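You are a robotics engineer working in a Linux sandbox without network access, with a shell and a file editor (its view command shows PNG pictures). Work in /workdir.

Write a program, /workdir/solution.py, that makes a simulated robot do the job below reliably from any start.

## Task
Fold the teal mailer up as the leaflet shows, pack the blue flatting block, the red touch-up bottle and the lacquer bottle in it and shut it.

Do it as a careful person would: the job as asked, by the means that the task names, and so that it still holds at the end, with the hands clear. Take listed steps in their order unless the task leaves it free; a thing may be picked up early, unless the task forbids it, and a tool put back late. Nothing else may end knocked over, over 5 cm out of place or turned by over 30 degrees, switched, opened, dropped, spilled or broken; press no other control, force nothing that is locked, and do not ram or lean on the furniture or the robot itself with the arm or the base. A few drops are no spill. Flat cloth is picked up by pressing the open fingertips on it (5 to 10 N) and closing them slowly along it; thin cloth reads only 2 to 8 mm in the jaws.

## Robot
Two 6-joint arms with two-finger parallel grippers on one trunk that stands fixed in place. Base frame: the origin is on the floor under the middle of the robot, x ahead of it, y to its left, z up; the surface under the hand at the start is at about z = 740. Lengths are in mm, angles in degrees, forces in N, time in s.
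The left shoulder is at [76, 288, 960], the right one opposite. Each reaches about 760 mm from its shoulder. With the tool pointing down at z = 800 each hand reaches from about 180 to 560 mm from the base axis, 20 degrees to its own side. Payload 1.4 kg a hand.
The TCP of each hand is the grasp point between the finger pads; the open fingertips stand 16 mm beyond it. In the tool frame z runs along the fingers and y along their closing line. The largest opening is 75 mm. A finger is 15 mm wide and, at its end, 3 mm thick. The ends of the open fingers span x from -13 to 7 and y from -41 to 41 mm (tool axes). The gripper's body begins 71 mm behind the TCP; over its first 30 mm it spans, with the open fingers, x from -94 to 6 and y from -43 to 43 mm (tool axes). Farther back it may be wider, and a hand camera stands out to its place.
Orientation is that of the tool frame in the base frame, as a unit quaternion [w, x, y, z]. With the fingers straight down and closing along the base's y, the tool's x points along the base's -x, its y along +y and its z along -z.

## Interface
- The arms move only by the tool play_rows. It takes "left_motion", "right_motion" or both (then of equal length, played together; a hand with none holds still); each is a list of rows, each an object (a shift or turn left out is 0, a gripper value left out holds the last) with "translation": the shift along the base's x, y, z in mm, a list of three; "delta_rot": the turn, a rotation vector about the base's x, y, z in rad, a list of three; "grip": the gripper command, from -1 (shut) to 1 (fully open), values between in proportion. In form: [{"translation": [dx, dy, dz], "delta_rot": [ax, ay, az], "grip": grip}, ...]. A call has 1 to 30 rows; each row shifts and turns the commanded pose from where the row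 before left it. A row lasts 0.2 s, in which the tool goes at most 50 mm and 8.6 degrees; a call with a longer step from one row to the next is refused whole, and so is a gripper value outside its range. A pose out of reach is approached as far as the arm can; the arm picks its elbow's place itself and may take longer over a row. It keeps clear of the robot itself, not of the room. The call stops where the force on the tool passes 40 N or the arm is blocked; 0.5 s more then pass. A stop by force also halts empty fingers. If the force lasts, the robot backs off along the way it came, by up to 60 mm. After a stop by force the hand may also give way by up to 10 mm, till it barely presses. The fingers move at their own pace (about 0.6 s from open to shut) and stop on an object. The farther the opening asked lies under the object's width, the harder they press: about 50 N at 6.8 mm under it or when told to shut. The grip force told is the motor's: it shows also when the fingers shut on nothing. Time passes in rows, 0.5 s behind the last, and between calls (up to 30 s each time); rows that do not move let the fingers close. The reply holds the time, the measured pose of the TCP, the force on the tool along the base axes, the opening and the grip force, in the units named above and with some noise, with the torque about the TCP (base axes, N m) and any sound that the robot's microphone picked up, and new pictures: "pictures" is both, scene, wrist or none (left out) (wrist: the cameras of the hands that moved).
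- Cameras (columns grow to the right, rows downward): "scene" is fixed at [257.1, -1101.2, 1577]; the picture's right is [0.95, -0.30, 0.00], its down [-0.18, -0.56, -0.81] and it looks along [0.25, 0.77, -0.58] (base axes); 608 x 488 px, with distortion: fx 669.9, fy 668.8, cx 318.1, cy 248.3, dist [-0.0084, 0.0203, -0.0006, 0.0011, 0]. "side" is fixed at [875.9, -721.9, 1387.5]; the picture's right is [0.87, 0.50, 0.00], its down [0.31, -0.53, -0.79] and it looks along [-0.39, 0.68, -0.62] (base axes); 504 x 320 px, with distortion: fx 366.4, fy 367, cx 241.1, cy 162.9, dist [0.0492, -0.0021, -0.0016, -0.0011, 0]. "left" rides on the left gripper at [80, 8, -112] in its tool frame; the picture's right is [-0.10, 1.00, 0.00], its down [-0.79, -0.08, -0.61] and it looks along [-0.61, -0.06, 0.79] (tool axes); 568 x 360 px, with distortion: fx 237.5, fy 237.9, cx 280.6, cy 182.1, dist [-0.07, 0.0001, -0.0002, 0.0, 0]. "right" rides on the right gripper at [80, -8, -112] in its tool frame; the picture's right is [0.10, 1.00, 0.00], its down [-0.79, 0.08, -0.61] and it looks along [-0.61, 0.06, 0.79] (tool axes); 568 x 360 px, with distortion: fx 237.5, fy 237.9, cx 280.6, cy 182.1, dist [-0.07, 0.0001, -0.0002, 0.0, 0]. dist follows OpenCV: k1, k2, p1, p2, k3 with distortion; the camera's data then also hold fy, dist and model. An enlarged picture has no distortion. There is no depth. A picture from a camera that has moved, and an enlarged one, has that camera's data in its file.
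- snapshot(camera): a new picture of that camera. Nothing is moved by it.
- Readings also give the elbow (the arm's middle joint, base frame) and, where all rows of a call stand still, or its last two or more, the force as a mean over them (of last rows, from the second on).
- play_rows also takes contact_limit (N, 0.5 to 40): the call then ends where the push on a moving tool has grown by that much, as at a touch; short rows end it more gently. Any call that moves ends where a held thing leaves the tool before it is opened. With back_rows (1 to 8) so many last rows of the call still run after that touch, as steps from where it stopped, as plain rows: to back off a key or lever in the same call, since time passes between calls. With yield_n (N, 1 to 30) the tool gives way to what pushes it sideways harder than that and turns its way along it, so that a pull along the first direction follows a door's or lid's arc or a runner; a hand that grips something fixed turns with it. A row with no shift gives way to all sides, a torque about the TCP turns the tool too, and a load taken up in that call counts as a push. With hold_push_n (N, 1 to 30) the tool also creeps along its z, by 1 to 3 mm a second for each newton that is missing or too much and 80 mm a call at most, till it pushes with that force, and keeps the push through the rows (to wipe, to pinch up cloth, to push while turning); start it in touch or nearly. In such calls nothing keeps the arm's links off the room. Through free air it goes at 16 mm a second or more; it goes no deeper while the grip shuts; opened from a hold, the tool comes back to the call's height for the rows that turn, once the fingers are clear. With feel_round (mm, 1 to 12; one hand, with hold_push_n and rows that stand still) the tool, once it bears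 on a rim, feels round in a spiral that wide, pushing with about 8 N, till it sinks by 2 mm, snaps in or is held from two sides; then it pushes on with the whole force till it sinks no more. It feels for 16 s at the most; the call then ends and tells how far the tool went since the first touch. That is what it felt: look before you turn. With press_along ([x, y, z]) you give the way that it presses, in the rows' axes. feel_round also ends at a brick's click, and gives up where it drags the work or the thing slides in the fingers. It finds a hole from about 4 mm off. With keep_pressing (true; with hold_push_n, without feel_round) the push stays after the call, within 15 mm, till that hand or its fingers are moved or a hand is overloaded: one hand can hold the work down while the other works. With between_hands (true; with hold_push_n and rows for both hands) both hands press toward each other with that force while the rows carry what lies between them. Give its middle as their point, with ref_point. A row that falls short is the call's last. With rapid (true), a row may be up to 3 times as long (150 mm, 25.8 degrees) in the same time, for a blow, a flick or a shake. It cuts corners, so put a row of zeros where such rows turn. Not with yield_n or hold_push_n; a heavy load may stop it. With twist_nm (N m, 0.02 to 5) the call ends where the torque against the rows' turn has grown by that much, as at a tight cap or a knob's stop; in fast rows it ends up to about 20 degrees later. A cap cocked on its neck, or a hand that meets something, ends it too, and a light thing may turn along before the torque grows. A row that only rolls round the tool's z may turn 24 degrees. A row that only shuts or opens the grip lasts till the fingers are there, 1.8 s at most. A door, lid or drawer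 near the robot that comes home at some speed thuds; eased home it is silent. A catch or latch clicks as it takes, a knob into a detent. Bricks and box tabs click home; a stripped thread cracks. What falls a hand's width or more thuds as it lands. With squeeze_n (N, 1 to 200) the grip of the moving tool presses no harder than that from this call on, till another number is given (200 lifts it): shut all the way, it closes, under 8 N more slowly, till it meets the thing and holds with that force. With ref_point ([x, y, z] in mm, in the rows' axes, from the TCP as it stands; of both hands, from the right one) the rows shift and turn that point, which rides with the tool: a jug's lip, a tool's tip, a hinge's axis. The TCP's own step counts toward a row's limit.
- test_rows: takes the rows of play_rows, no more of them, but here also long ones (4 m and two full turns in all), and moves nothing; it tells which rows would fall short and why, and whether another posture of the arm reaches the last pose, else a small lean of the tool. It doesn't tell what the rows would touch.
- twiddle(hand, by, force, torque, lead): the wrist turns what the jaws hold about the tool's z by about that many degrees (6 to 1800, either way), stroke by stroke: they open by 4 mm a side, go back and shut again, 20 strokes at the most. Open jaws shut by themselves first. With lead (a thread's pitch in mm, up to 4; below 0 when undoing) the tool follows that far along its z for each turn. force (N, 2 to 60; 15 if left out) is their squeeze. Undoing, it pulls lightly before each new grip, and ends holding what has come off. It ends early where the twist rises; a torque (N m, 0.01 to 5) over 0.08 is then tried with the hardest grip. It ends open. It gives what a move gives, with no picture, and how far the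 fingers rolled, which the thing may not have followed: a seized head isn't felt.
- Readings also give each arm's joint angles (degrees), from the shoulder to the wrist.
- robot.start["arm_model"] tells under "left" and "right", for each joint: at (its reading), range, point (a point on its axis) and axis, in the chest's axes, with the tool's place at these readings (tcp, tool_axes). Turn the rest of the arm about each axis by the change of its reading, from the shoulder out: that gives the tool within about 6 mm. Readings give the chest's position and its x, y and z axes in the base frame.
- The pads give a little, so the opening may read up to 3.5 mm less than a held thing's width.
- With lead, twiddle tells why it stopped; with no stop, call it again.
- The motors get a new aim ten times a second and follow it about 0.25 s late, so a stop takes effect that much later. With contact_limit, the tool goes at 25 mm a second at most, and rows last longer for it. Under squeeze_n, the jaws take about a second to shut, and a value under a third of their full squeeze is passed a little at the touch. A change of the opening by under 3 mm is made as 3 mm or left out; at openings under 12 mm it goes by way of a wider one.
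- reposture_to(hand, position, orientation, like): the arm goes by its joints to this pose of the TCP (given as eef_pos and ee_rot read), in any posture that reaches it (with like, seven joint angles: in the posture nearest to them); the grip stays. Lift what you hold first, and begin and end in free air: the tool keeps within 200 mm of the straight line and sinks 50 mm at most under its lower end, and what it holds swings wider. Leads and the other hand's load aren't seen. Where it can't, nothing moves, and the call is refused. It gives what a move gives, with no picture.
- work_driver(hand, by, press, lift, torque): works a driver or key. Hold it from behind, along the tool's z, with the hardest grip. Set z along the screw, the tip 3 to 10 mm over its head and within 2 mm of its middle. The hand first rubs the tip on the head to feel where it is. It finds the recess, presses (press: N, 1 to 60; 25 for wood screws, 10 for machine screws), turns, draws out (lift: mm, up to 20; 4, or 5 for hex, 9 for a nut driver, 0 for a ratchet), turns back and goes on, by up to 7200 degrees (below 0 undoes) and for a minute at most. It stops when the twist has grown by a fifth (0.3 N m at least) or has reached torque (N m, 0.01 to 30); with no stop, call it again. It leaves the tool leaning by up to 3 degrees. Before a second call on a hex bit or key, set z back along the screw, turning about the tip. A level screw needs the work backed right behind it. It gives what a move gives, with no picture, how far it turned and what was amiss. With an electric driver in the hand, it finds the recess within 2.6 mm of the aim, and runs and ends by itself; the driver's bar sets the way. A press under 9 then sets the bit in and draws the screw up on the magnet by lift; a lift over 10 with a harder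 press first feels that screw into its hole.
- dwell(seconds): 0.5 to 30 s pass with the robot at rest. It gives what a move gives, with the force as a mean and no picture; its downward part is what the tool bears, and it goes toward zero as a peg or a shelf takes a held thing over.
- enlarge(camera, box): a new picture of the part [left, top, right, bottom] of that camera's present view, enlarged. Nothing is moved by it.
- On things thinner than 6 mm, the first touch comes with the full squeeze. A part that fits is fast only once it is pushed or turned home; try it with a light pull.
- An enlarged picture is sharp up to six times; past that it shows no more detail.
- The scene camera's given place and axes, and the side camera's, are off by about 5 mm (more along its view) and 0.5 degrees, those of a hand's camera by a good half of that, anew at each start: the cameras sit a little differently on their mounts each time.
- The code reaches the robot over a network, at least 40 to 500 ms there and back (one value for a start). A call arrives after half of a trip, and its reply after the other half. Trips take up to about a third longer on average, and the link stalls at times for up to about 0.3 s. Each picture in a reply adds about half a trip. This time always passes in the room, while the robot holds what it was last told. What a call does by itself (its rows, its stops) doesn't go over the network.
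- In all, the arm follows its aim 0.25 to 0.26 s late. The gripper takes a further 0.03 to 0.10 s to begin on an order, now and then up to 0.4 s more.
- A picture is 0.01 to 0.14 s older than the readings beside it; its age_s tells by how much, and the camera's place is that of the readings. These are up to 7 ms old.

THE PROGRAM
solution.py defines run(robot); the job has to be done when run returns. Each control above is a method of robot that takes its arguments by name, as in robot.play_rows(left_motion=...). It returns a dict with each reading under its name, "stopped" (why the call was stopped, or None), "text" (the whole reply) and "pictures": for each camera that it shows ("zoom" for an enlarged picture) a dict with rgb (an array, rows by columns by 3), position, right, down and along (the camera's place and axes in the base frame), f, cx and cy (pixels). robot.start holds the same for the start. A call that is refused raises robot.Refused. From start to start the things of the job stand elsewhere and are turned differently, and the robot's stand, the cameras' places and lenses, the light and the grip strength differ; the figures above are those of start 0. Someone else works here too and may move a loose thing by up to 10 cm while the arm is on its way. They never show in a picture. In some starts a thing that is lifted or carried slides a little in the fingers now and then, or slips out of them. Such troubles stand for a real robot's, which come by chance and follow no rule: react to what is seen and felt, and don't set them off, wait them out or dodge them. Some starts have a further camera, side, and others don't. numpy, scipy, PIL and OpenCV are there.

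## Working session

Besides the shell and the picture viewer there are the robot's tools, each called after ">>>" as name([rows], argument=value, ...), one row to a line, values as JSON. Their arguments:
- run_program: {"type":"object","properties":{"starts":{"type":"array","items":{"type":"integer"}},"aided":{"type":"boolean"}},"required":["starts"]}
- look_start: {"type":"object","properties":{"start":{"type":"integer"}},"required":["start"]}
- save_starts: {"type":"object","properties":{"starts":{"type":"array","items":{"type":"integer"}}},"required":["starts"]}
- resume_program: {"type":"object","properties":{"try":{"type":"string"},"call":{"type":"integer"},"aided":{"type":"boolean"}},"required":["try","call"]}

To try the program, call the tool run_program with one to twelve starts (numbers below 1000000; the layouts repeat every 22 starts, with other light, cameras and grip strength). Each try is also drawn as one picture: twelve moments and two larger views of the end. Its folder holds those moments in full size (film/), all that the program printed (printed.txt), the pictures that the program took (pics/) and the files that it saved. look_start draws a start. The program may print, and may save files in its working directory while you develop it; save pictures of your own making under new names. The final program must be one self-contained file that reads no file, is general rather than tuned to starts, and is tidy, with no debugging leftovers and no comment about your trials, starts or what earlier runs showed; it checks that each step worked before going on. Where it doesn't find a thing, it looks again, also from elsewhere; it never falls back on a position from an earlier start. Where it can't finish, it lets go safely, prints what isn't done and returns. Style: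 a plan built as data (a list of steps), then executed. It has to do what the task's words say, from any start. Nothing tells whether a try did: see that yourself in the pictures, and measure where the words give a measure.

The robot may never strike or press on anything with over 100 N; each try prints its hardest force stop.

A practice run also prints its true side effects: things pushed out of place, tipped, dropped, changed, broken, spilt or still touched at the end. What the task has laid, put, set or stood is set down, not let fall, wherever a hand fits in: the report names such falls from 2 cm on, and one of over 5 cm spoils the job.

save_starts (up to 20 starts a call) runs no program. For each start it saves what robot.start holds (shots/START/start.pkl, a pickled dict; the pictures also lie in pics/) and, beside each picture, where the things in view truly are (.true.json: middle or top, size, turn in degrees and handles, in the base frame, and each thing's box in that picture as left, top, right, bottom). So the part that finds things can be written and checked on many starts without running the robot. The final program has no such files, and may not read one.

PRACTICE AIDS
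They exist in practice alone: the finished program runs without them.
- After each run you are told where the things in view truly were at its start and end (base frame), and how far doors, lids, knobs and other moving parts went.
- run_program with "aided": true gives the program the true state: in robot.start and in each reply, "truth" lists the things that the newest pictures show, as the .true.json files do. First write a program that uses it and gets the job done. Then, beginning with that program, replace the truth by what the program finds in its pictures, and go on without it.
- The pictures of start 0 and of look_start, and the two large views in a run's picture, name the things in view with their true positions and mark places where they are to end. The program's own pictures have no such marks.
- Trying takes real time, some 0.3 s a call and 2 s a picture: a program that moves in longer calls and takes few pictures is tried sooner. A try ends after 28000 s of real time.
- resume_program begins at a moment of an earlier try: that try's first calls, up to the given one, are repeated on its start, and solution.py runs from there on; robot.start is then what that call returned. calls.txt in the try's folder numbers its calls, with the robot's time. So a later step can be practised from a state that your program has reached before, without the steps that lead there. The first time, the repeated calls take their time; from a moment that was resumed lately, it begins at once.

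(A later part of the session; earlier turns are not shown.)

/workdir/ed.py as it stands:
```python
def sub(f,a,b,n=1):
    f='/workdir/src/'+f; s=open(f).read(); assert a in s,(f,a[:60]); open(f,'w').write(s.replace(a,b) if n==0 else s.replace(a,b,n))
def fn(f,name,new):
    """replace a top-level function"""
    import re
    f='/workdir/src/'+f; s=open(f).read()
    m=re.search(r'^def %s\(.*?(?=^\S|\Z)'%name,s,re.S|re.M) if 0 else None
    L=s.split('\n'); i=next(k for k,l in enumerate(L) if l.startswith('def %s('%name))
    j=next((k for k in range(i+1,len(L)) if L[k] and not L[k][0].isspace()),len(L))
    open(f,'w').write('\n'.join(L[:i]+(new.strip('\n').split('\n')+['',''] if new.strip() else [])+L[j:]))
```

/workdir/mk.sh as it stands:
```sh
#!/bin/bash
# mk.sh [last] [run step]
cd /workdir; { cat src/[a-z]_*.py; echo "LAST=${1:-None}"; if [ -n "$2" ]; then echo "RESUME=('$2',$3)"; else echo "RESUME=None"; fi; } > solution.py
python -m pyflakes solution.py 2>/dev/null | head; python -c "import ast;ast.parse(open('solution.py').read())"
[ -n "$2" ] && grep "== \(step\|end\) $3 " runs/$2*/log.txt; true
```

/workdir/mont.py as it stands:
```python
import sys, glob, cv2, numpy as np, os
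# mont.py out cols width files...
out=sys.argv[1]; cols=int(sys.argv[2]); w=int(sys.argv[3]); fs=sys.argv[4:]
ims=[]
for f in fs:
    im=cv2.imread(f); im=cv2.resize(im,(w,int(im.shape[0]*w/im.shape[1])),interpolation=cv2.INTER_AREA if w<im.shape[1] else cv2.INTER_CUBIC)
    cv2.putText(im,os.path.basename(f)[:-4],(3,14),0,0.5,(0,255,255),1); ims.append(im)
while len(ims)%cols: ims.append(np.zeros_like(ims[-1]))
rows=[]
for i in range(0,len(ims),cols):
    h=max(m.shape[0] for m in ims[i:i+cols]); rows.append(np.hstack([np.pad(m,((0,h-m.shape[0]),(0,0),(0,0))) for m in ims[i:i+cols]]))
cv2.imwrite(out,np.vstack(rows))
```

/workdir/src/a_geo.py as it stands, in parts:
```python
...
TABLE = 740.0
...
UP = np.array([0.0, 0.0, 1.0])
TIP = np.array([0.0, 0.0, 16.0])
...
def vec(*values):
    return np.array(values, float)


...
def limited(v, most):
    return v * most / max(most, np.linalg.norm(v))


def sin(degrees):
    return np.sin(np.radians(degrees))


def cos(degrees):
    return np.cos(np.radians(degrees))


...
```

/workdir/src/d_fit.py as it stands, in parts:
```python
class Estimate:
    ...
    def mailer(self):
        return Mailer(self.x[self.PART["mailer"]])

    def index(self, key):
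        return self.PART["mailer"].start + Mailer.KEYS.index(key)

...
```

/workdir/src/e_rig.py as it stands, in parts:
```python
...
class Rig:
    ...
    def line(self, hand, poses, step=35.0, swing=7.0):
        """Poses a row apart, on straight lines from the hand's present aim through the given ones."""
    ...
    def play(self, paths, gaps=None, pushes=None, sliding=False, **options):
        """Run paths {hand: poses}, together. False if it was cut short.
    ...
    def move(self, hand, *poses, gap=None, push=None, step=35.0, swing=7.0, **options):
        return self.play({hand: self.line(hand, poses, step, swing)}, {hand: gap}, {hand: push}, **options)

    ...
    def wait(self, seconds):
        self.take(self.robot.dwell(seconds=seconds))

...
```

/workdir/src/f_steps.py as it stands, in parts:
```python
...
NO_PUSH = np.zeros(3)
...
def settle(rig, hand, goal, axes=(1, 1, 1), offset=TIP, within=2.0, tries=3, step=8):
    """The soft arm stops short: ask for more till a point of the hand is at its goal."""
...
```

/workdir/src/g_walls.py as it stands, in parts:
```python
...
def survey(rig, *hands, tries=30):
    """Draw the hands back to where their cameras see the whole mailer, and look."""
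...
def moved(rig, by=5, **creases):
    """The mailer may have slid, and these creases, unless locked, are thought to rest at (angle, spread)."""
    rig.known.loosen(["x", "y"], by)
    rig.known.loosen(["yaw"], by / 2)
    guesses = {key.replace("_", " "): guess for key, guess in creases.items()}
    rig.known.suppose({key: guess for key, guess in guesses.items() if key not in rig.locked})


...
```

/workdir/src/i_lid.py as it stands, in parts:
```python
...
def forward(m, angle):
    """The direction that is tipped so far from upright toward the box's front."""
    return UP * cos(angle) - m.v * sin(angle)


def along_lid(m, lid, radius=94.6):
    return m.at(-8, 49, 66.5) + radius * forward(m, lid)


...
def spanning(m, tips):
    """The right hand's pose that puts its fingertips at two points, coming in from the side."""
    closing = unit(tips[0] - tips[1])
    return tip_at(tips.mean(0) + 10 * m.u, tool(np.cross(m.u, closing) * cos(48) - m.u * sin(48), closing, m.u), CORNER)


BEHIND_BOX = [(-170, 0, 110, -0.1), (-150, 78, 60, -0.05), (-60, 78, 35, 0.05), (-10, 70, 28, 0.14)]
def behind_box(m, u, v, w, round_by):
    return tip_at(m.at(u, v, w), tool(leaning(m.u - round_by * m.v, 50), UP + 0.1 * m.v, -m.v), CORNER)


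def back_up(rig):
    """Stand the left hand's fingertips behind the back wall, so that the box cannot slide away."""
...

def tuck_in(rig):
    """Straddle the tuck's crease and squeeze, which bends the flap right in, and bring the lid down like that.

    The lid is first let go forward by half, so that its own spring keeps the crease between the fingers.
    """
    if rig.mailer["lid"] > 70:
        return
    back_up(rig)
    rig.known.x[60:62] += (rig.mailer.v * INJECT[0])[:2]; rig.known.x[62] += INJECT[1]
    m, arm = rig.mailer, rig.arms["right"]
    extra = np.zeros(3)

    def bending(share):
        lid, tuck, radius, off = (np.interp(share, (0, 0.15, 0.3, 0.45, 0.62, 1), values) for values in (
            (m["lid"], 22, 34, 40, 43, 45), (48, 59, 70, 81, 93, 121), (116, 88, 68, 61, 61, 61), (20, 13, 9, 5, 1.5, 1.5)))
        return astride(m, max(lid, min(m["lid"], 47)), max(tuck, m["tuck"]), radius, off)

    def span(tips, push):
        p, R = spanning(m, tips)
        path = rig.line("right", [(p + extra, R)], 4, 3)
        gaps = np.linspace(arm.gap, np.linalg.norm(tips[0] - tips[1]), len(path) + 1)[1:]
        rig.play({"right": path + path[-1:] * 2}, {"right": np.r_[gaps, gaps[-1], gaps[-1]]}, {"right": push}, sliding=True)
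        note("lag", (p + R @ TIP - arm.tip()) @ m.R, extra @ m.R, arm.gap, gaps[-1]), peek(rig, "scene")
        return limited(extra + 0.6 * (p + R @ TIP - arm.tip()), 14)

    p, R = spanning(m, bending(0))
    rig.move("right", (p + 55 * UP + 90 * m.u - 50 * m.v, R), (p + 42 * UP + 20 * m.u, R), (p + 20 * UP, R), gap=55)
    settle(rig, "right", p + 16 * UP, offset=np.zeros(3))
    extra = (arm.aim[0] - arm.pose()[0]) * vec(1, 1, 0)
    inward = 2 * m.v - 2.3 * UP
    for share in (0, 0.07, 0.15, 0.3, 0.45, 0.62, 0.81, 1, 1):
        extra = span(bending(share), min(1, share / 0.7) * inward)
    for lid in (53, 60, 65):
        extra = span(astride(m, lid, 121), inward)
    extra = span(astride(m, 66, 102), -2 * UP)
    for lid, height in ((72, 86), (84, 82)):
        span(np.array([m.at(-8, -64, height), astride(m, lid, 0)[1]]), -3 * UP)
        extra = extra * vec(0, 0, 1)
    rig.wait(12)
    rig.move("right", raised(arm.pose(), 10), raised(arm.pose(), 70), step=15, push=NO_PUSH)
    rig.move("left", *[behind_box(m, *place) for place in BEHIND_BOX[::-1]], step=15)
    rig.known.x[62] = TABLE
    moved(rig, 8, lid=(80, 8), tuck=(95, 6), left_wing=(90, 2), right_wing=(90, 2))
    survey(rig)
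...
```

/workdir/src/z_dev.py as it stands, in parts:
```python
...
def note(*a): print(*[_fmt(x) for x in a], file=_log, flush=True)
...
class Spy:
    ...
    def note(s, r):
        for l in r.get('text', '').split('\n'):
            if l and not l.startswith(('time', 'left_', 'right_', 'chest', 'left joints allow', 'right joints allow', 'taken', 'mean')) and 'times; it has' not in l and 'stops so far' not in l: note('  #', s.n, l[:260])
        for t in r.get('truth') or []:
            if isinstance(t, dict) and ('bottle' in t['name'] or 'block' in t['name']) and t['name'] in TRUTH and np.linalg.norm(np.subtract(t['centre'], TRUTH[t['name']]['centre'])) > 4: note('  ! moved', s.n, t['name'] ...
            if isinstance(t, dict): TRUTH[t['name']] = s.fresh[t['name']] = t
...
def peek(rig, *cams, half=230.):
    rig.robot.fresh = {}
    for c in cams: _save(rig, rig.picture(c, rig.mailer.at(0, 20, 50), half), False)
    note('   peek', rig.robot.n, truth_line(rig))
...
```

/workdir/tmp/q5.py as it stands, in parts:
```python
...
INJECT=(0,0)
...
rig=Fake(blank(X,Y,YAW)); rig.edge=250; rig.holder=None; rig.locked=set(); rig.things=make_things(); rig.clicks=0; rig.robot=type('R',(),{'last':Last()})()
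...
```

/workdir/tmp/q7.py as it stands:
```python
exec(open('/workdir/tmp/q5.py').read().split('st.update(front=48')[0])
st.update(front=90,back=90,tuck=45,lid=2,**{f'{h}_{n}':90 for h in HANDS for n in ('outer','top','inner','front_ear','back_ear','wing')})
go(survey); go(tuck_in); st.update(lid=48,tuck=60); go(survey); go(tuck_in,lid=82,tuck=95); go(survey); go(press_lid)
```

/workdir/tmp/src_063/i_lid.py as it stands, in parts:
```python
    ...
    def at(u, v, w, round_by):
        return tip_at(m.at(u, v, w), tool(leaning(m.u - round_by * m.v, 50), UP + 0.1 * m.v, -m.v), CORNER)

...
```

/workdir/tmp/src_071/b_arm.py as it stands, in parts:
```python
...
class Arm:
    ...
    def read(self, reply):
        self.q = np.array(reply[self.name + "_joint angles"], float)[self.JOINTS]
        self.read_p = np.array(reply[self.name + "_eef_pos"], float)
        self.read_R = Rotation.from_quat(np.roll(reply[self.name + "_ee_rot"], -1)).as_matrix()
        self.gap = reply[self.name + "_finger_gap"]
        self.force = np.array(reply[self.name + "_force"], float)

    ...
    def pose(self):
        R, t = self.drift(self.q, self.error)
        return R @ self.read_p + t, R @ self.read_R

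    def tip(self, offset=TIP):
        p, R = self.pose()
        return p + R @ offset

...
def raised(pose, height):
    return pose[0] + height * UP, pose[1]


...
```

>>> resume_program(try="071_start14", call=616, aided=true)

```text
start 14: the program ran to its end; ended at 1215 s after 61 calls; force stops 0; side effects: none; picture: runs/077_start14/film.png
truly, at the start (base frame, mm): teal mailer middle [458.0, 70.0, 741.0], turned -79.0 degrees; blue flatting block middle [618.0, -130.0, 750.0], turned 114.0 degrees; teal mailer inside top [462.0, 71.0, 743.0], turned -79.0 degrees; red touch-up bottle middle [536.0, 385.0, 760.0], turned 116.0 degrees; lacquer bottle middle [636.0, 336.0, 760.0], turned 73.0 degrees; teal mailer right front ear middle [399.0, -47.0, 741.0], turned to -0.0 degrees (shut 90.0, open 0.0); teal mailer left front ear middle [360.0, 158.0, 741.0], turned to -0.0 degrees (shut 90.0, open 0.0); teal mailer left inner wall middle [422.0, 256.0, 741.0], turned to -0.0 degrees (shut 90.0, open 0.0); teal mailer front wall middle [378.0, 55.0, 741.0], turned to 0.0 degrees (shut 90.0, open 0.0); teal mailer left wall top middle [429.0, 222.0, 741.0], turned to -0.0 degrees (shut 90.0, open 0.0); teal mailer right outer wall middle [480.0, -46.0, 741.0], turned to -0.0 degrees (shut 90.0, open 0.0); teal mailer right wall top middle [487.0, -81.0, 741.0], turned to -0.0 degrees (shut 90.0, open 0.0); teal mailer right inner wall middle [493.0, -115.0, 741.0], turned to -0.0 degrees (shut 90.0, open 0.0); teal mailer left outer wall middle [435.0, 187.0, 741.0], turned to -0.0 degrees (shut 90.0, open 0.0); teal mailer right back ear middle [556.0, -17.0, 741.0], turned to 0.0 degrees (shut 90.0, open 0.0); teal mailer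 left back ear middle [517.0, 187.0, 741.0], turned to 0.0 degrees (shut 90.0, open 0.0)
truly, at the end (base frame, mm): teal mailer middle [423.0, -18.0, 741.0], turned -89.0 degrees; blue flatting block middle [422.0, -47.0, 753.0], turned 3.0 degrees; red touch-up bottle middle [442.0, 19.0, 763.0], turned 87.0 degrees; lacquer bottle middle [409.0, 10.0, 763.0], turned 67.0 degrees; teal mailer right wall top middle [425.0, -100.0, 806.0], turned to 93.4 degrees (shut 90.0, open 0.0); teal mailer right outer wall middle [425.0, -104.0, 774.0], turned to 89.6 degrees (shut 90.0, open 0.0); teal mailer right inner wall middle [425.0, -97.0, 774.0], turned to 86.0 degrees (shut 90.0, open 0.0); teal mailer right lid wing middle [427.0, -90.0, 781.0], turned to 95.1 degrees (shut 90.0, open 0.0); teal mailer left wall top middle [421.0, 65.0, 807.0], turned to 90.4 degrees (shut 90.0, open 0.0); teal mailer left outer wall middle [421.0, 68.0, 774.0], turned to 89.6 degrees (shut 90.0, open 0.0); teal mailer left inner wall middle [421.0, 61.0, 775.0], turned to 89.0 degrees (shut 90.0, open 0.0); teal mailer left lid wing middle [423.0, 57.0, 781.0], turned to 89.1 degrees (shut 90.0, open 0.0); teal mailer lid middle [423.0, -18.0, 804.0], turned to 91.4 degrees (shut 90.0, open 0.0); teal mailer front wall middle [373.0, -19.0, 774.0], turned to 89.2 degrees (shut 90.0, open 0.0); teal mailer tuck flap middle [376.0, -19.0, 773.0], turned to 88.3 degrees (shut 90.0, open 0.0); teal mailer back wall middle [471.0, -17.0, 774.0], turned to 91.2 degrees (shut 90.0, open 0.0)
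truly, parts that move: teal mailer right front ear turns from 90 (shut) to 0 (open) degrees: -0 at the start, -0 to -0 on the way, -0 at the end; teal mailer left front ear turns from 90 (shut) to 0 (open) degrees: -0 at the start, -0 to -0 on the way, -0 at the end; teal mailer left inner wall turns from 90 (shut) to 0 (open) degrees: -0 at the start, -0 to 89 on the way, 89 at the end; teal mailer front wall turns from 90 (shut) to 0 (open) degrees: 0 at the start, 0 to 90 on the way, 89.2 at the end; teal mailer left wall top turns from 90 (shut) to 0 (open) degrees: -0 at the start, -0 to 90.6 on the way, 90.4 at the end; teal mailer right outer wall turns from 90 (shut) to 0 (open) degrees: -0 at the start, -0 to 89.6 on the way, 89.6 at the end; teal mailer right wall top turns from 90 (shut) to 0 (open) degrees: -0 at the start, -0 to 93.7 on the way, 93.4 at the end; teal mailer right inner wall turns from 90 (shut) to 0 (open) degrees: -0 at the start, -0 to 86 on the way, 86 at the end
```

```bash
cd /workdir; cat > lid <<'E'
#!/bin/bash
# lid run : compact lid log
grep -A200 -m1 "== step 18" /workdir/runs/$1*/log.txt | grep -v "! moved" | sed -E "s/ (LFE|LBE|LO|LT|LI|RFE|RBE|RO|RT|RI|back|front)=(8[5-9]|9[0-5])\b//g; s/740. +-?0. +-?0. //; s/\.0([], ])/\1/g; s/, 74[12]\]/]/; s/ t0//; s/; the commanded pose.*//" | awk '/^lag/{printf "%s", $0; next} {print}' | sed -E 's/ +peek/ |/' | cut -c1-${W:-200} | head -${2:-40}
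E
chmod +x lid; ./lid 077
```

```text
== step 18 shut the lid call 616
-- tuck_in [] 616
[-9. 51.3 30.2]
look 622 [0.73 0.68] [422.5 -21.9 -88.4] lid=-2 tuck=50 LW=87 RW=94 | true [428, -16] y-88 LW=89
lag [ 1.2 -0.9 3.4] [-1.5 -1.9 0. ] 49 50.0peek 627 [427, -16] y-88 LW=89 RW=95 tuck=50
lag [ 0.1 -3.7 -0.8] [-0.7 -2.4 2. ] 49 50.7peek 629 [427, -16] y-88 LW=89 lid=7 RW=95 tuck=55
lag [ 0.7 -0.5 -2.8] [-0.7 -4.7 1.6] 55.1 54.5peek 631 [427, -16] y-88 LW=89 lid=10 RW=95 tuck=77
lag [ 2.8 -5.2 -5.8] [-0.3 -4.9 -0.1] 61.2 62.1peek 633 [427, -16] y-88 LW=89 lid=18 RW=95 tuck=91
lag [ 2.7 -6.8 -4.9] [ 1.4 -8.1 -3.6] 61.2 60.6peek 635 [427, -16] y-88 LW=89 lid=23 RW=95 tuck=102
lag [ 1.4 -6.1 -4.4] [ 3. -12. -6.5] 52.9 53.0peek 637 [427, -16] y-88 LW=89 lid=31 RW=95 tuck=110
lag [ 0. -2.7 -1.2] [ 2.9 -11.8 -6.9] 46.6 46.5peek 639 [425, -17] y-89 LW=89 lid=35 RW=95 tuck=121
lag [-0.6 -0.1 -0.3] [ 2.6 -12. -6.8] 38.4 39.3peek 641 [424, -17] y-89 LW=89 lid=40 RW=95 tuck=132
lag [-0.8 -0.1 -0.3] [ 2.2 -12. -6.9] 38.4 39.3peek 643 [424, -17] y-89 LW=89 lid=40 RW=95 tuck=132
lag [-0.4 -1.1 -2.4] [ 1.7 -12. -7.1] 38.4 39.3peek 645 [424, -17] y-89 LW=89 lid=46 RW=95 tuck=133
lag [ 0. -0.6 -3.9] [ 1.3 -11.6 -7.8] 38.4 39.3peek 647 [424, -17] y-89 LW=89 lid=53 RW=95 tuck=133
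lag [-0.2 -1. -1.9] [ 1.2 -10.6 -9. ] 38.4 39.3peek 649 [424, -17] y-89 LW=89 lid=60 RW=95 tuck=134
lag [ 1.3 -0.4 1. ] [ 1. -10.4 -9.4] 48.6 48.9peek 651 [425, -17] y-89 LW=89 lid=64 RW=95 tuck=118
lag [-1. -0.8 6.9] [ 1.7 -10.6 -8.8] 55.9 55.5peek 653 [423, -18] y-89 LW=89 lid=75 RW=95 tuck=102
lag [ 3.2 -10. 4. ] [ 0. 0. -8.8] 52.9 53.0peek 655 [423, -18] y-89 LW=89 lid=85 RW=95 tuck=94
look 662 [0.64 0.62 0.87] [417.3 -23.8 -89.1] lid=78 tuck=95 LW=90 RW=90 | true [423, -18] y-89 LW=89 lid=77 RW=95 tuck=101
-- press_lid [] 662
[ -0.2 -27.4 65.5] [-0.2 1. 13.4]
peek 669 [423, -18] y-89 LW=89 lid=92 RW=95 tuck=88
look 676 [0.73 0.71 0.87] [417.8 -24. -88.9] lid=92 tuck=90 LW=90 RW=90 | true [423, -18] y-89 LW=89 lid=91 RW=95 tuck=88
== end 19 call 677
```

```bash
cd /workdir/runs/077_start14; python ../../mont.py ../../m.jpg 3 560 v629_scene.jpg v631_scene.jpg v633_scene.jpg v637_scene.jpg v641_scene.jpg v651_scene.jpg
```

```text
(no output)
```

View /workdir/m.jpg

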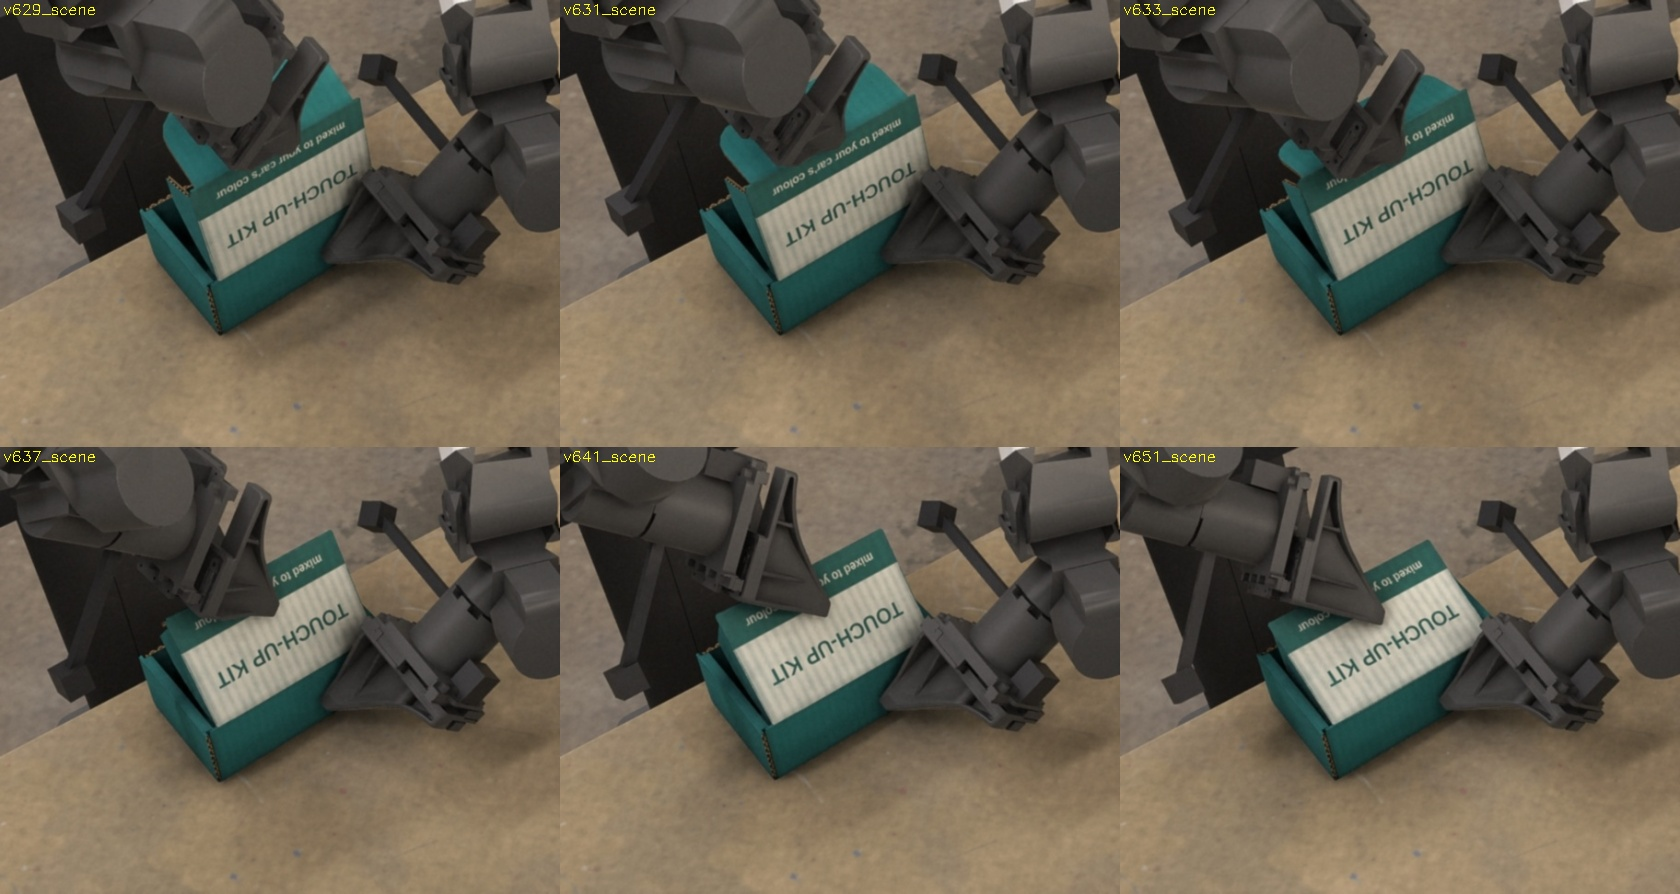

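```bash
cd /workdir; cat > /tmp/e.py <<'E'
exec(open('/workdir/ed.py').read())
sub('i_lid.py','(116, 88, 68, 61, 61, 61), (20, 13, 9, 5, 1.5, 1.5)','(116, 86, 68, 61, 61, 61), (36, 31, 22, 12, 1.5, 1.5)')
sub('i_lid.py','(p + 20 * UP, R), gap=55)','(p + 20 * UP, R), gap=66)')
E
python /tmp/e.py; ./mk.sh None 071 18 >/dev/null
```

```text
(no output)
```

>>> resume_program(try="071_start14", call=616, aided=true)

```text
start 14: the program ran to its end; ended at 1181 s after 55 calls; force stops 0; side effects: none; picture: runs/078_start14/film.png
truly, at the start (base frame, mm): teal mailer middle [458.0, 70.0, 741.0], turned -79.0 degrees; blue flatting block middle [618.0, -130.0, 750.0], turned 114.0 degrees; teal mailer inside top [462.0, 71.0, 743.0], turned -79.0 degrees; red touch-up bottle middle [536.0, 385.0, 760.0], turned 116.0 degrees; lacquer bottle middle [636.0, 336.0, 760.0], turned 73.0 degrees; teal mailer right front ear middle [399.0, -47.0, 741.0], turned to -0.0 degrees (shut 90.0, open 0.0); teal mailer left front ear middle [360.0, 158.0, 741.0], turned to -0.0 degrees (shut 90.0, open 0.0); teal mailer left inner wall middle [422.0, 256.0, 741.0], turned to -0.0 degrees (shut 90.0, open 0.0); teal mailer front wall middle [378.0, 55.0, 741.0], turned to 0.0 degrees (shut 90.0, open 0.0); teal mailer left wall top middle [429.0, 222.0, 741.0], turned to -0.0 degrees (shut 90.0, open 0.0); teal mailer right outer wall middle [480.0, -46.0, 741.0], turned to -0.0 degrees (shut 90.0, open 0.0); teal mailer right wall top middle [487.0, -81.0, 741.0], turned to -0.0 degrees (shut 90.0, open 0.0); teal mailer right inner wall middle [493.0, -115.0, 741.0], turned to -0.0 degrees (shut 90.0, open 0.0); teal mailer left outer wall middle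 [435.0, 187.0, 741.0], turned to -0.0 degrees (shut 90.0, open 0.0); teal mailer right back ear middle [556.0, -17.0, 741.0], turned to 0.0 degrees (shut 90.0, open 0.0); teal mailer left back ear middle [517.0, 187.0, 741.0], turned to 0.0 degrees (shut 90.0, open 0.0)
truly, at the end (base frame, mm): teal mailer middle [420.0, -15.0, 741.0], turned -87.0 degrees; blue flatting block middle [415.0, -45.0, 753.0], turned 4.0 degrees; teal mailer inside top [424.0, -14.0, 743.0], turned -87.0 degrees; red touch-up bottle middle [436.0, 22.0, 763.0], turned 89.0 degrees; lacquer bottle middle [401.0, 11.0, 763.0], turned 68.0 degrees; teal mailer right lid wing middle [436.0, -86.0, 843.0], turned to 95.0 degrees (shut 90.0, open 0.0); teal mailer right wall top middle [425.0, -97.0, 806.0], turned to 93.2 degrees (shut 90.0, open 0.0); teal mailer right outer wall middle [425.0, -101.0, 774.0], turned to 89.6 degrees (shut 90.0, open 0.0); teal mailer right inner wall middle [425.0, -93.0, 774.0], turned to 86.2 degrees (shut 90.0, open 0.0); teal mailer right back ear middle [453.0, -96.0, 773.0], turned to 89.4 degrees (shut 90.0, open 0.0); teal mailer left lid wing middle [428.0, 61.0, 843.0], turned to 88.7 degrees (shut 90.0, open 0.0); teal mailer tuck flap middle [414.0, -15.0, 911.0], turned to 39.2 degrees (shut 90.0, open 0.0); teal mailer left wall top middle [416.0, 68.0, 807.0], turned to 90.2 degrees (shut 90.0, open 0.0); teal mailer left outer wall middle [415.0, 71.0, 774.0], turned to 89.6 degrees (shut 90.0, open 0.0); teal mailer left inner wall middle [416.0, 64.0, 775.0], turned to 89.2 degrees (shut 90.0, open 0.0); teal mailer lid middle [454.0, -13.0, 851.0], turned to 19.3 degrees (shut 90.0, open 0.0)
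truly, parts that move: teal mailer right front ear turns from 90 (shut) to 0 (open) degrees: -0 at the start, -0 to -0 on the way, -0 at the end; teal mailer left front ear turns from 90 (shut) to 0 (open) degrees: -0 at the start, -0 to -0 on the way, -0 at the end; teal mailer left inner wall turns from 90 (shut) to 0 (open) degrees: -0 at the start, -0 to 89.2 on the way, 89.2 at the end; teal mailer front wall turns from 90 (shut) to 0 (open) degrees: 0 at the start, 0 to 90 on the way, 90 at the end; teal mailer left wall top turns from 90 (shut) to 0 (open) degrees: -0 at the start, -0 to 90.6 on the way, 90.2 at the end; teal mailer right outer wall turns from 90 (shut) to 0 (open) degrees: -0 at the start, -0 to 89.6 on the way, 89.6 at the end; teal mailer right wall top turns from 90 (shut) to 0 (open) degrees: -0 at the start, -0 to 93.7 on the way, 93.2 at the end; teal mailer right inner wall turns from 90 (shut) to 0 (open) degrees: -0 at the start, -0 to 86.2 on the way, 86.2 at the end
Could not shut the lid: the lid stands at 19 degrees
```

```bash
cd /workdir; ./lid 078
```

```text
== step 18 shut the lid call 616
-- tuck_in [] 616
[-9.2 51.8 30.7]
look 622 [0.72 0.68] [422.3 -21.9 -88.4] lid=-2 tuck=50 LW=87 RW=94 | true [427, -16] y-88 LW=89
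lag [ 1. -0.8 3.9] [-1.4 -1.8 0. ] 66 65.9peek 627 [427, -16] y-88 LW=89 RW=95 tuck=50
lag [ 1.1 -5.2 -1.6] [-0.8 -2.3 2.4] 66 67.2peek 629 [427, -16] y-88 LW=89 lid=7 RW=95 tuck=54
lag [ 1.8 -0.9 -3.8] [-0.2 -5.4 1.4] 72.1 71.4peek 631 [427, -16] y-88 LW=89 lid=10 RW=95 tuck=76
lag [-2. -6.6 3.1] [ 0.9 -5.9 -0.9] 72.1 72.3peek 633 [422, -17] y-89 LW=89 lid=4 RW=95 tuck=49
lag [ -1. -11.4 -5.5] [-0.3 -9.8 1. ] 65.3 65.9peek 635 [420, -17] y-89 LW=89 lid=6 RW=95 tuck=57
# 636 stopped in row 6 (right hand): the held thing left the tool
lag [ 1.2 -13.1 -10.5] [ -0.7 -13.9 -1.9] 53 53.0peek 638 [415, -14] y-90 LW=89 lid=10 RW=95 tuck=63
lag [ -0.2 -11.4 -12.1] [ -0. -13.1 -5. ] 51.2 46.5peek 640 [415, -14] y-90 LW=89 lid=13 RW=95 tuck=68
lag [ -0.7 -11.4 -12.9] [ -0.1 -11.9 -7.3] 51.2 39.3peek 642 [416, -14] y-90 t1 LW=89 lid=15 RW=95 tuck=76
lag [ -1. -11.6 -12.6] [ -0.3 -10.9 -8.8] 51.2 39.3peek 644 [416, -14] y-90 t1 LW=89 lid=15 RW=95 tuck=76
lag [ -0.8 -15.9 -19.3] [ -0.5 -10.3 -9.4] 51 39.3peek 646 [417, -13, 743] y-91 t1 LW=89 lid=20 RW=95 tuck=81
lag [ -1.4 -10.9 -15.3] [ -0.5 -9.6 -10.2] 50.8 39.3peek 648 [425, -13, 744] y-90 t2 LW=89 lid=39 RW=95 tuck=70
lag [ -1. -7.9 -11.4] [ -0.7 -9. -10.7] 50.8 39.3peek 650 [425, -14, 746] y-90 t4 LW=89 lid=51 RW=95 tuck=65
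lag [ 2.6 -15.3 -15.8] [ -0.8 -8.6 -11. ] 51.5 48.9peek 652 [427, -13, 745] y-89 t4 LW=89 lid=46 RW=95 tuck=62
lag [ 6.6 -36.4 -24.4] [ 0.4 -9.2 -10.6] 56.6 55.5peek 654 [429, -11, 744] y-88 t3 LW=89 lid=22 RW=95 tuck=63
lag [ 7.6 -52.6 -36.1] [ 0. 0. -10.6] 55.1 53.0peek 656 [429, -11, 748] y-88 t8 LW=89 lid=18 RW=95 tuck=66
# 658 stopped in row 9 (right hand): the held thing left the tool
look 665 [0.86 0.75 0.85] [415.1 -20.9 -87.6] lid=19 tuck=41 LW=88 RW=93 | true [420, -15] y-87 LW=89 lid=19 RW=95 tuck=39
FAILED 665 [check] Trouble('the lid stands at 19 degrees') 
```

```bash
cd /workdir; grep -n "^62[5-9] \|^63[0-5] " runs/078_start14/trace.txt | cut -c1-200; cd runs/078_start14; python ../../mont.py ../../m.jpg 2 760 v629_scene.jpg v631_scene.jpg; ls pics | head -20
```

```text
9:625 shift l tip[-8 56 30] aim[-7 56 33] g0 F[ 0 1 -1] | r tip[ -2 57 204] aim[ -4 55 210] g66 F[ 0 -1 0]
10:626 tuck_in l tip[-8 56 30] aim[-7 56 33] g0 F[ 0 1 -1] | r tip[ -2 57 185] aim[ -3 55 189] g66 F[0 2 0]
11:627 span l tip[-8 56 30] aim[-7 56 33] g0 F[ 0 1 -1] | r tip[ -2 57 185] aim[ -3 55 189] g66 F[0 2 0]
12:628 tuck_in l tip[-8 56 30] aim[-7 56 33] g0 F[ 0 1 -1] | r tip[ -2 38 181] aim[ -2 31 182] g66 F[1 2 1]
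13:629 span l tip[-8 56 30] aim[-7 56 33] g0 F[ 0 1 -1] | r tip[ -2 38 181] aim[ -2 31 182] g66 F[1 2 1]
14:630 tuck_in l tip[-8 56 30] aim[-7 56 33] g0 F[0 2 0] | r tip[ -3 11 167] aim[ -2 5 165] g72 F[0 2 2]
15:631 span l tip[-8 56 30] aim[-7 56 33] g0 F[0 2 0] | r tip[ -3 11 167] aim[ -2 5 165] g72 F[0 2 2]
16:632 tuck_in l tip[-8 56 30] aim[-7 56 33] g0 F[ 0 0 -1] | r tip[ 1 0 137] aim[ 0 -13 139] g72 F[0 0 1]
17:633 span l tip[-8 56 30] aim[-7 56 33] g0 F[ 0 0 -1] | r tip[ 1 0 137] aim[ 0 -13 139] g72 F[0 0 1]
18:634 tuck_in l tip[-8 56 30] aim[-7 56 33] g0 F[ 0 1 -1] | r tip[ 0 -3 130] aim[ -2 -24 125] g65 F[1 1 2]
19:635 span l tip[-8 56 30] aim[-7 56 33] g0 F[ 0 1 -1] | r tip[ 0 -3 130] aim[ -2 -24 125] g65 F[1 1 2]
675_zoom.json
675_zoom.png
680_right.json
680_right.png
681_zoom.json
681_zoom.png
686_zoom.json
686_zoom.png
688_zoom.json
688_zoom.png
690_zoom.json
690_zoom.png
692_zoom.json
692_zoom.png
694_zoom.json
694_zoom.png
697_zoom.json
697_zoom.png
699_zoom.json
699_zoom.png
```

View /workdir/m.jpg

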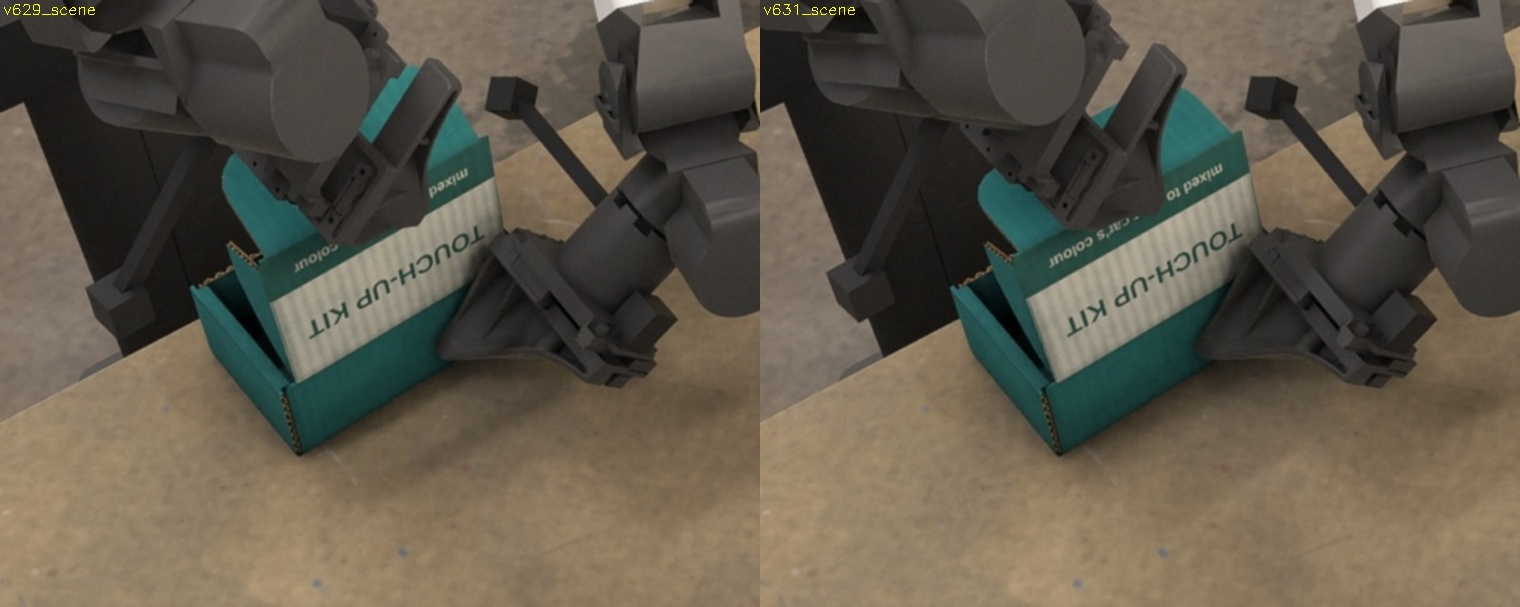

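```bash
cd /workdir; cat > /tmp/e.py <<'E'
exec(open('/workdir/ed.py').read())
sub('i_lid.py','cos(48) - m.u * sin(48)','cos(54) - m.u * sin(54)')
fn('i_lid.py','astride','''
def astride(m, lid, tuck, near=44.0, far=59.0, off=1.5):
    """Two fingertip places: so far out on the tuck flap's outer face, and so far up the lid's, or off it."""
    return np.array([along_lid(m, lid) + near * forward(m, lid + tuck) + 1.5 * forward(m, lid + tuck - 90),
                     along_lid(m, lid, far) - off * forward(m, lid + 90)])
''')
fn('i_lid.py','tuck_in','''
def tuck_in(rig):
    """One finger bends the tuck flap down. Then both squeeze it right in, astride its crease, and bring the lid down."""
    if rig.mailer["lid"] > 70:
        return
    back_up(rig)
    rig.known.x[60:62] += (rig.mailer.v * INJECT[0])[:2]; rig.known.x[62] += INJECT[1]
    m, arm = rig.mailer, rig.arms["right"]
    lid, bent, extra = max(0, m["lid"]), m["tuck"], np.zeros(3)

    def span(tips, push):
        p, R = spanning(m, tips)
        path = rig.line("right", [(p + extra, R)], 4, 3)
        gaps = np.linspace(arm.gap, np.linalg.norm(tips[0] - tips[1]), len(path) + 1)[1:]
        rig.play({"right": path + path[-1:] * 2}, {"right": np.r_[gaps, gaps[-1], gaps[-1]]}, {"right": -push * UP}, sliding=True)
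        note("lag", (p + R @ TIP - arm.tip()) @ m.R, extra @ m.R, arm.gap, gaps[-1]), peek(rig, "scene")
        return limited(extra + 0.6 * (p + R @ TIP - arm.tip()), 12)

    first = astride(m, lid, bent, 42, 122, 28)
    p, R = spanning(m, first)
    rig.move("right", (p + 60 * UP + 90 * m.u - 50 * m.v, R), (p + 45 * UP + 20 * m.u, R), (p + 22 * UP, R), gap=62)
    settle(rig, "right", p + 16 * UP, offset=np.zeros(3))
    extra = (arm.aim[0] - arm.pose()[0]) * vec(1, 1, 0)
    span(first, 0)
    for (least, tuck, *places), push in TUCKING:
        if tuck > bent:
            extra = span(astride(m, max(least, min(lid, 47)), tuck, *places), push)
    for lid, height in ((76, 84), (85, 82)):
        span(np.array([m.at(-8, -62, height), astride(m, lid, 0)[1]]), 4)
    rig.wait(12)
    rig.move("right", raised(arm.pose(), 10), raised(arm.pose(), 70), step=15, push=NO_PUSH)
    rig.move("left", *[behind_box(m, *place) for place in BEHIND_BOX[::-1]], step=15)
    rig.known.x[62] = TABLE
    moved(rig, 8, lid=(80, 8), tuck=(95, 6), left_wing=(90, 2), right_wing=(90, 2))
    survey(rig)
''')
sub('i_lid.py','def tuck_in(rig):','''TUCKING = [((3, 68, 44, 100, 22), 1.3), ((5, 86, 44, 78, 17), 2.4), ((6, 102, 44, 62, 12), 3.4), ((12, 110), 4), ((24, 123), 4.3),
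           ((38, 123), 4.3), ((50, 123), 4.3), ((58, 123), 4.3), ((64, 122), 4.3), ((69, 110, 32), 4)]


def tuck_in(rig):''')
E
python /tmp/e.py; ./mk.sh; for a in "394 -8 -91" "424 -30 -87"; do python tmp/q7.py $a 'lump|pitch|HAND|cam' | grep tuck_in; done; ./mk.sh None 071 18 >/dev/null
```

```text
tuck_in () 
tuck_in () r:tuck_in:mg=7
tuck_in () 
tuck_in () 
```

>>> resume_program(try="071_start14", call=616, aided=true)

```text
start 14: the program ran to its end; ended at 1210 s after 57 calls; force stops 0; side effects: none; picture: runs/079_start14/film.png
truly, at the start (base frame, mm): teal mailer middle [458.0, 70.0, 741.0], turned -79.0 degrees; blue flatting block middle [618.0, -130.0, 750.0], turned 114.0 degrees; teal mailer inside top [462.0, 71.0, 743.0], turned -79.0 degrees; red touch-up bottle middle [536.0, 385.0, 760.0], turned 116.0 degrees; lacquer bottle middle [636.0, 336.0, 760.0], turned 73.0 degrees; teal mailer right front ear middle [399.0, -47.0, 741.0], turned to -0.0 degrees (shut 90.0, open 0.0); teal mailer left front ear middle [360.0, 158.0, 741.0], turned to -0.0 degrees (shut 90.0, open 0.0); teal mailer left inner wall middle [422.0, 256.0, 741.0], turned to -0.0 degrees (shut 90.0, open 0.0); teal mailer front wall middle [378.0, 55.0, 741.0], turned to 0.0 degrees (shut 90.0, open 0.0); teal mailer left wall top middle [429.0, 222.0, 741.0], turned to -0.0 degrees (shut 90.0, open 0.0); teal mailer right outer wall middle [480.0, -46.0, 741.0], turned to -0.0 degrees (shut 90.0, open 0.0); teal mailer right wall top middle [487.0, -81.0, 741.0], turned to -0.0 degrees (shut 90.0, open 0.0); teal mailer right inner wall middle [493.0, -115.0, 741.0], turned to -0.0 degrees (shut 90.0, open 0.0); teal mailer left outer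 wall middle [435.0, 187.0, 741.0], turned to -0.0 degrees (shut 90.0, open 0.0); teal mailer right back ear middle [556.0, -17.0, 741.0], turned to 0.0 degrees (shut 90.0, open 0.0); teal mailer left back ear middle [517.0, 187.0, 741.0], turned to 0.0 degrees (shut 90.0, open 0.0)
truly, at the end (base frame, mm): teal mailer middle [434.0, -14.0, 741.0], turned -85.0 degrees; blue flatting block middle [435.0, -43.0, 753.0], turned 6.0 degrees; teal mailer inside top [438.0, -14.0, 743.0], turned -85.0 degrees; red touch-up bottle middle [452.0, 26.0, 763.0], turned 89.0 degrees; lacquer bottle middle [419.0, 14.0, 763.0], turned 69.0 degrees; teal mailer right wall top middle [441.0, -96.0, 806.0], turned to 93.0 degrees (shut 90.0, open 0.0); teal mailer right outer wall middle [441.0, -100.0, 774.0], turned to 89.6 degrees (shut 90.0, open 0.0); teal mailer right inner wall middle [441.0, -93.0, 775.0], turned to 86.3 degrees (shut 90.0, open 0.0); teal mailer right lid wing middle [442.0, -86.0, 781.0], turned to 95.1 degrees (shut 90.0, open 0.0); teal mailer left wall top middle [427.0, 68.0, 807.0], turned to 90.1 degrees (shut 90.0, open 0.0); teal mailer left outer wall middle [427.0, 72.0, 774.0], turned to 89.6 degrees (shut 90.0, open 0.0); teal mailer left inner wall middle [427.0, 65.0, 775.0], turned to 89.3 degrees (shut 90.0, open 0.0); teal mailer left lid wing middle [429.0, 61.0, 781.0], turned to 89.1 degrees (shut 90.0, open 0.0); teal mailer front wall middle [385.0, -18.0, 774.0], turned to 89.2 degrees (shut 90.0, open 0.0); teal mailer tuck flap middle [388.0, -18.0, 773.0], turned to 88.1 degrees (shut 90.0, open 0.0); teal mailer lid middle [434.0, -14.0, 804.0], turned to 91.5 degrees (shut 90.0, open 0.0)
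truly, parts that move: teal mailer right front ear turns from 90 (shut) to 0 (open) degrees: -0 at the start, -0 to -0 on the way, -0 at the end; teal mailer left front ear turns from 90 (shut) to 0 (open) degrees: -0 at the start, -0 to -0 on the way, -0 at the end; teal mailer left inner wall turns from 90 (shut) to 0 (open) degrees: -0 at the start, -0 to 89.3 on the way, 89.3 at the end; teal mailer front wall turns from 90 (shut) to 0 (open) degrees: 0 at the start, 0 to 90.7 on the way, 89.2 at the end; teal mailer left wall top turns from 90 (shut) to 0 (open) degrees: -0 at the start, -0 to 90.6 on the way, 90.1 at the end; teal mailer right outer wall turns from 90 (shut) to 0 (open) degrees: -0 at the start, -0 to 89.6 on the way, 89.6 at the end; teal mailer right wall top turns from 90 (shut) to 0 (open) degrees: -0 at the start, -0 to 93.7 on the way, 93 at the end; teal mailer right inner wall turns from 90 (shut) to 0 (open) degrees: -0 at the start, -0 to 86.3 on the way, 86.3 at the end
```

```bash
cd /workdir; sed -i 's/s\/\\.0(\[\], \])\/\\1\/g;/s\/\\.0([], ])\/\\1\/g; s\/ (LW|RW)=[0-9]+\/\/g;/' lid; ./lid 079
```

```text
== step 18 shut the lid call 616
-- tuck_in [] 616
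[-8.4 51.5 30.3]
look 623 [0.72 0.68] [422.4 -21.8 -88.4] lid=-2 tuck=50 | true [427, -16] y-88
lag [ 1.3 -0.7 -3.5] [-1.2 -1.3 0. ] 59 59.2peek 627 [427, -16] y-88 tuck=50
lag [ 1.7 -1.6 0.6] [-1.2 -1.3 0. ] 62.1 63.5peek 629 [427, -16] y-88 lid=8 tuck=57
lag [-0.1 -0.2 -1.2] [-0.2 -2.2 0.4] 64.9 64.4peek 631 [427, -16] y-88 lid=14 tuck=69
lag [ 0.5 7. -2.2] [-0.3 -2.3 -0.4] 62.2 60.7peek 633 [427, -16] y-88 lid=19 tuck=81
lag [-0. 11.4 4. ] [ 0. 1.9 -1.7] 48.8 48.6peek 635 [428, -16] y-88 lid=29 tuck=97
lag [-0.3 18.5 14. ] [0. 8.8 0.7] 40.6 41.3peek 637 [429, -16] y-87 lid=49 tuck=109
lag [-1.5 14.8 17.1] [-0.1 10.9 5. ] 40.8 41.3peek 639 [430, -17] y-87 lid=64 tuck=108
lag [-2.9 12.9 19.1] [-0.5 9.5 7.3] 40.8 41.3peek 641 [431, -18] y-86 lid=76 tuck=103
lag [-2.9 12.8 14.7] [-1. 8.1 8.8] 40.5 41.3peek 643 [431, -19] y-85 lid=79 tuck=99
lag [1.5 8.2 6. ] [-1.4 8. 8.9] 40.3 41.9peek 645 [435, -13] y-85 lid=78 tuck=100
lag [-2. 1.3 8.7] [-0.3 8.6 8.3] 40.5 41.3peek 647 [435, -14] y-85 lid=82 tuck=97
lag [-6.6 -3. 5.2] [-1.1 6.8 9.8] 52.5 54.1peek 649 [435, -14] y-85 lid=83 tuck=96
lag [-3. -9.5 -1.5] [-1.1 6.8 9.8] 52.5 53.1peek 651 [435, -14] y-85 lid=84 tuck=96
look 658 [0.69 0.64 0.89] [428.4 -20.2 -85.6] lid=85 tuck=95 | true [434, -14] y-85 lid=84 tuck=96
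-- press_lid [] 658
[ -1.3 -28.1 64.7] [-0.7 -0.9 10.5]
peek 665 [434, -14] y-85 lid=92 tuck=88
look 672 [0.73 0.72 0.87] [428.9 -20.4 -85.4] lid=92 tuck=90 | true [434, -14] y-85 lid=92 tuck=88
== end 19 call 673
```

```bash
cd /workdir; cat > /tmp/e.py <<'E'
exec(open('/workdir/ed.py').read())
import re
s=open('/workdir/src/i_lid.py').read()
a=s.index('TUCKING = ['); b=s.index('def tuck_in')
s=s[:a]+'''TUCKING = [((8, 60, 46, 104, 24), 1.2), ((11, 76, 46, 84, 18), 2.1), ((12, 90, 46, 68, 14), 2.8), ((12, 103, 46, 59, 9), 3.4),
           ((19, 113), 3.8), ((30, 125), 3.8), ((42, 125), 3.8), ((51, 125), 3.8), ((58, 125), 3.8), ((64, 124), 3.8), ((69, 110, 32), 3.5)]


'''+s[b:]
s=s.replace('near=44.0','near=46.0').replace('{"right": -push * UP}','{"right": push * (0.15 * m.v - UP)}').replace('arm.tip()), 12)','arm.tip()), 18)').replace('astride(m, lid, bent, 42, 122, 28)','astride(m, lid, bent, 44, 122, 28)').replace('astride(m, lid, 0)[1]]), 4)','astride(m, lid, 0)[1]]), 3.5)')
open('/workdir/src/i_lid.py','w').write(s)
E
python /tmp/e.py; ./mk.sh None 071 18 >/dev/null
```

```text
(no output)
```

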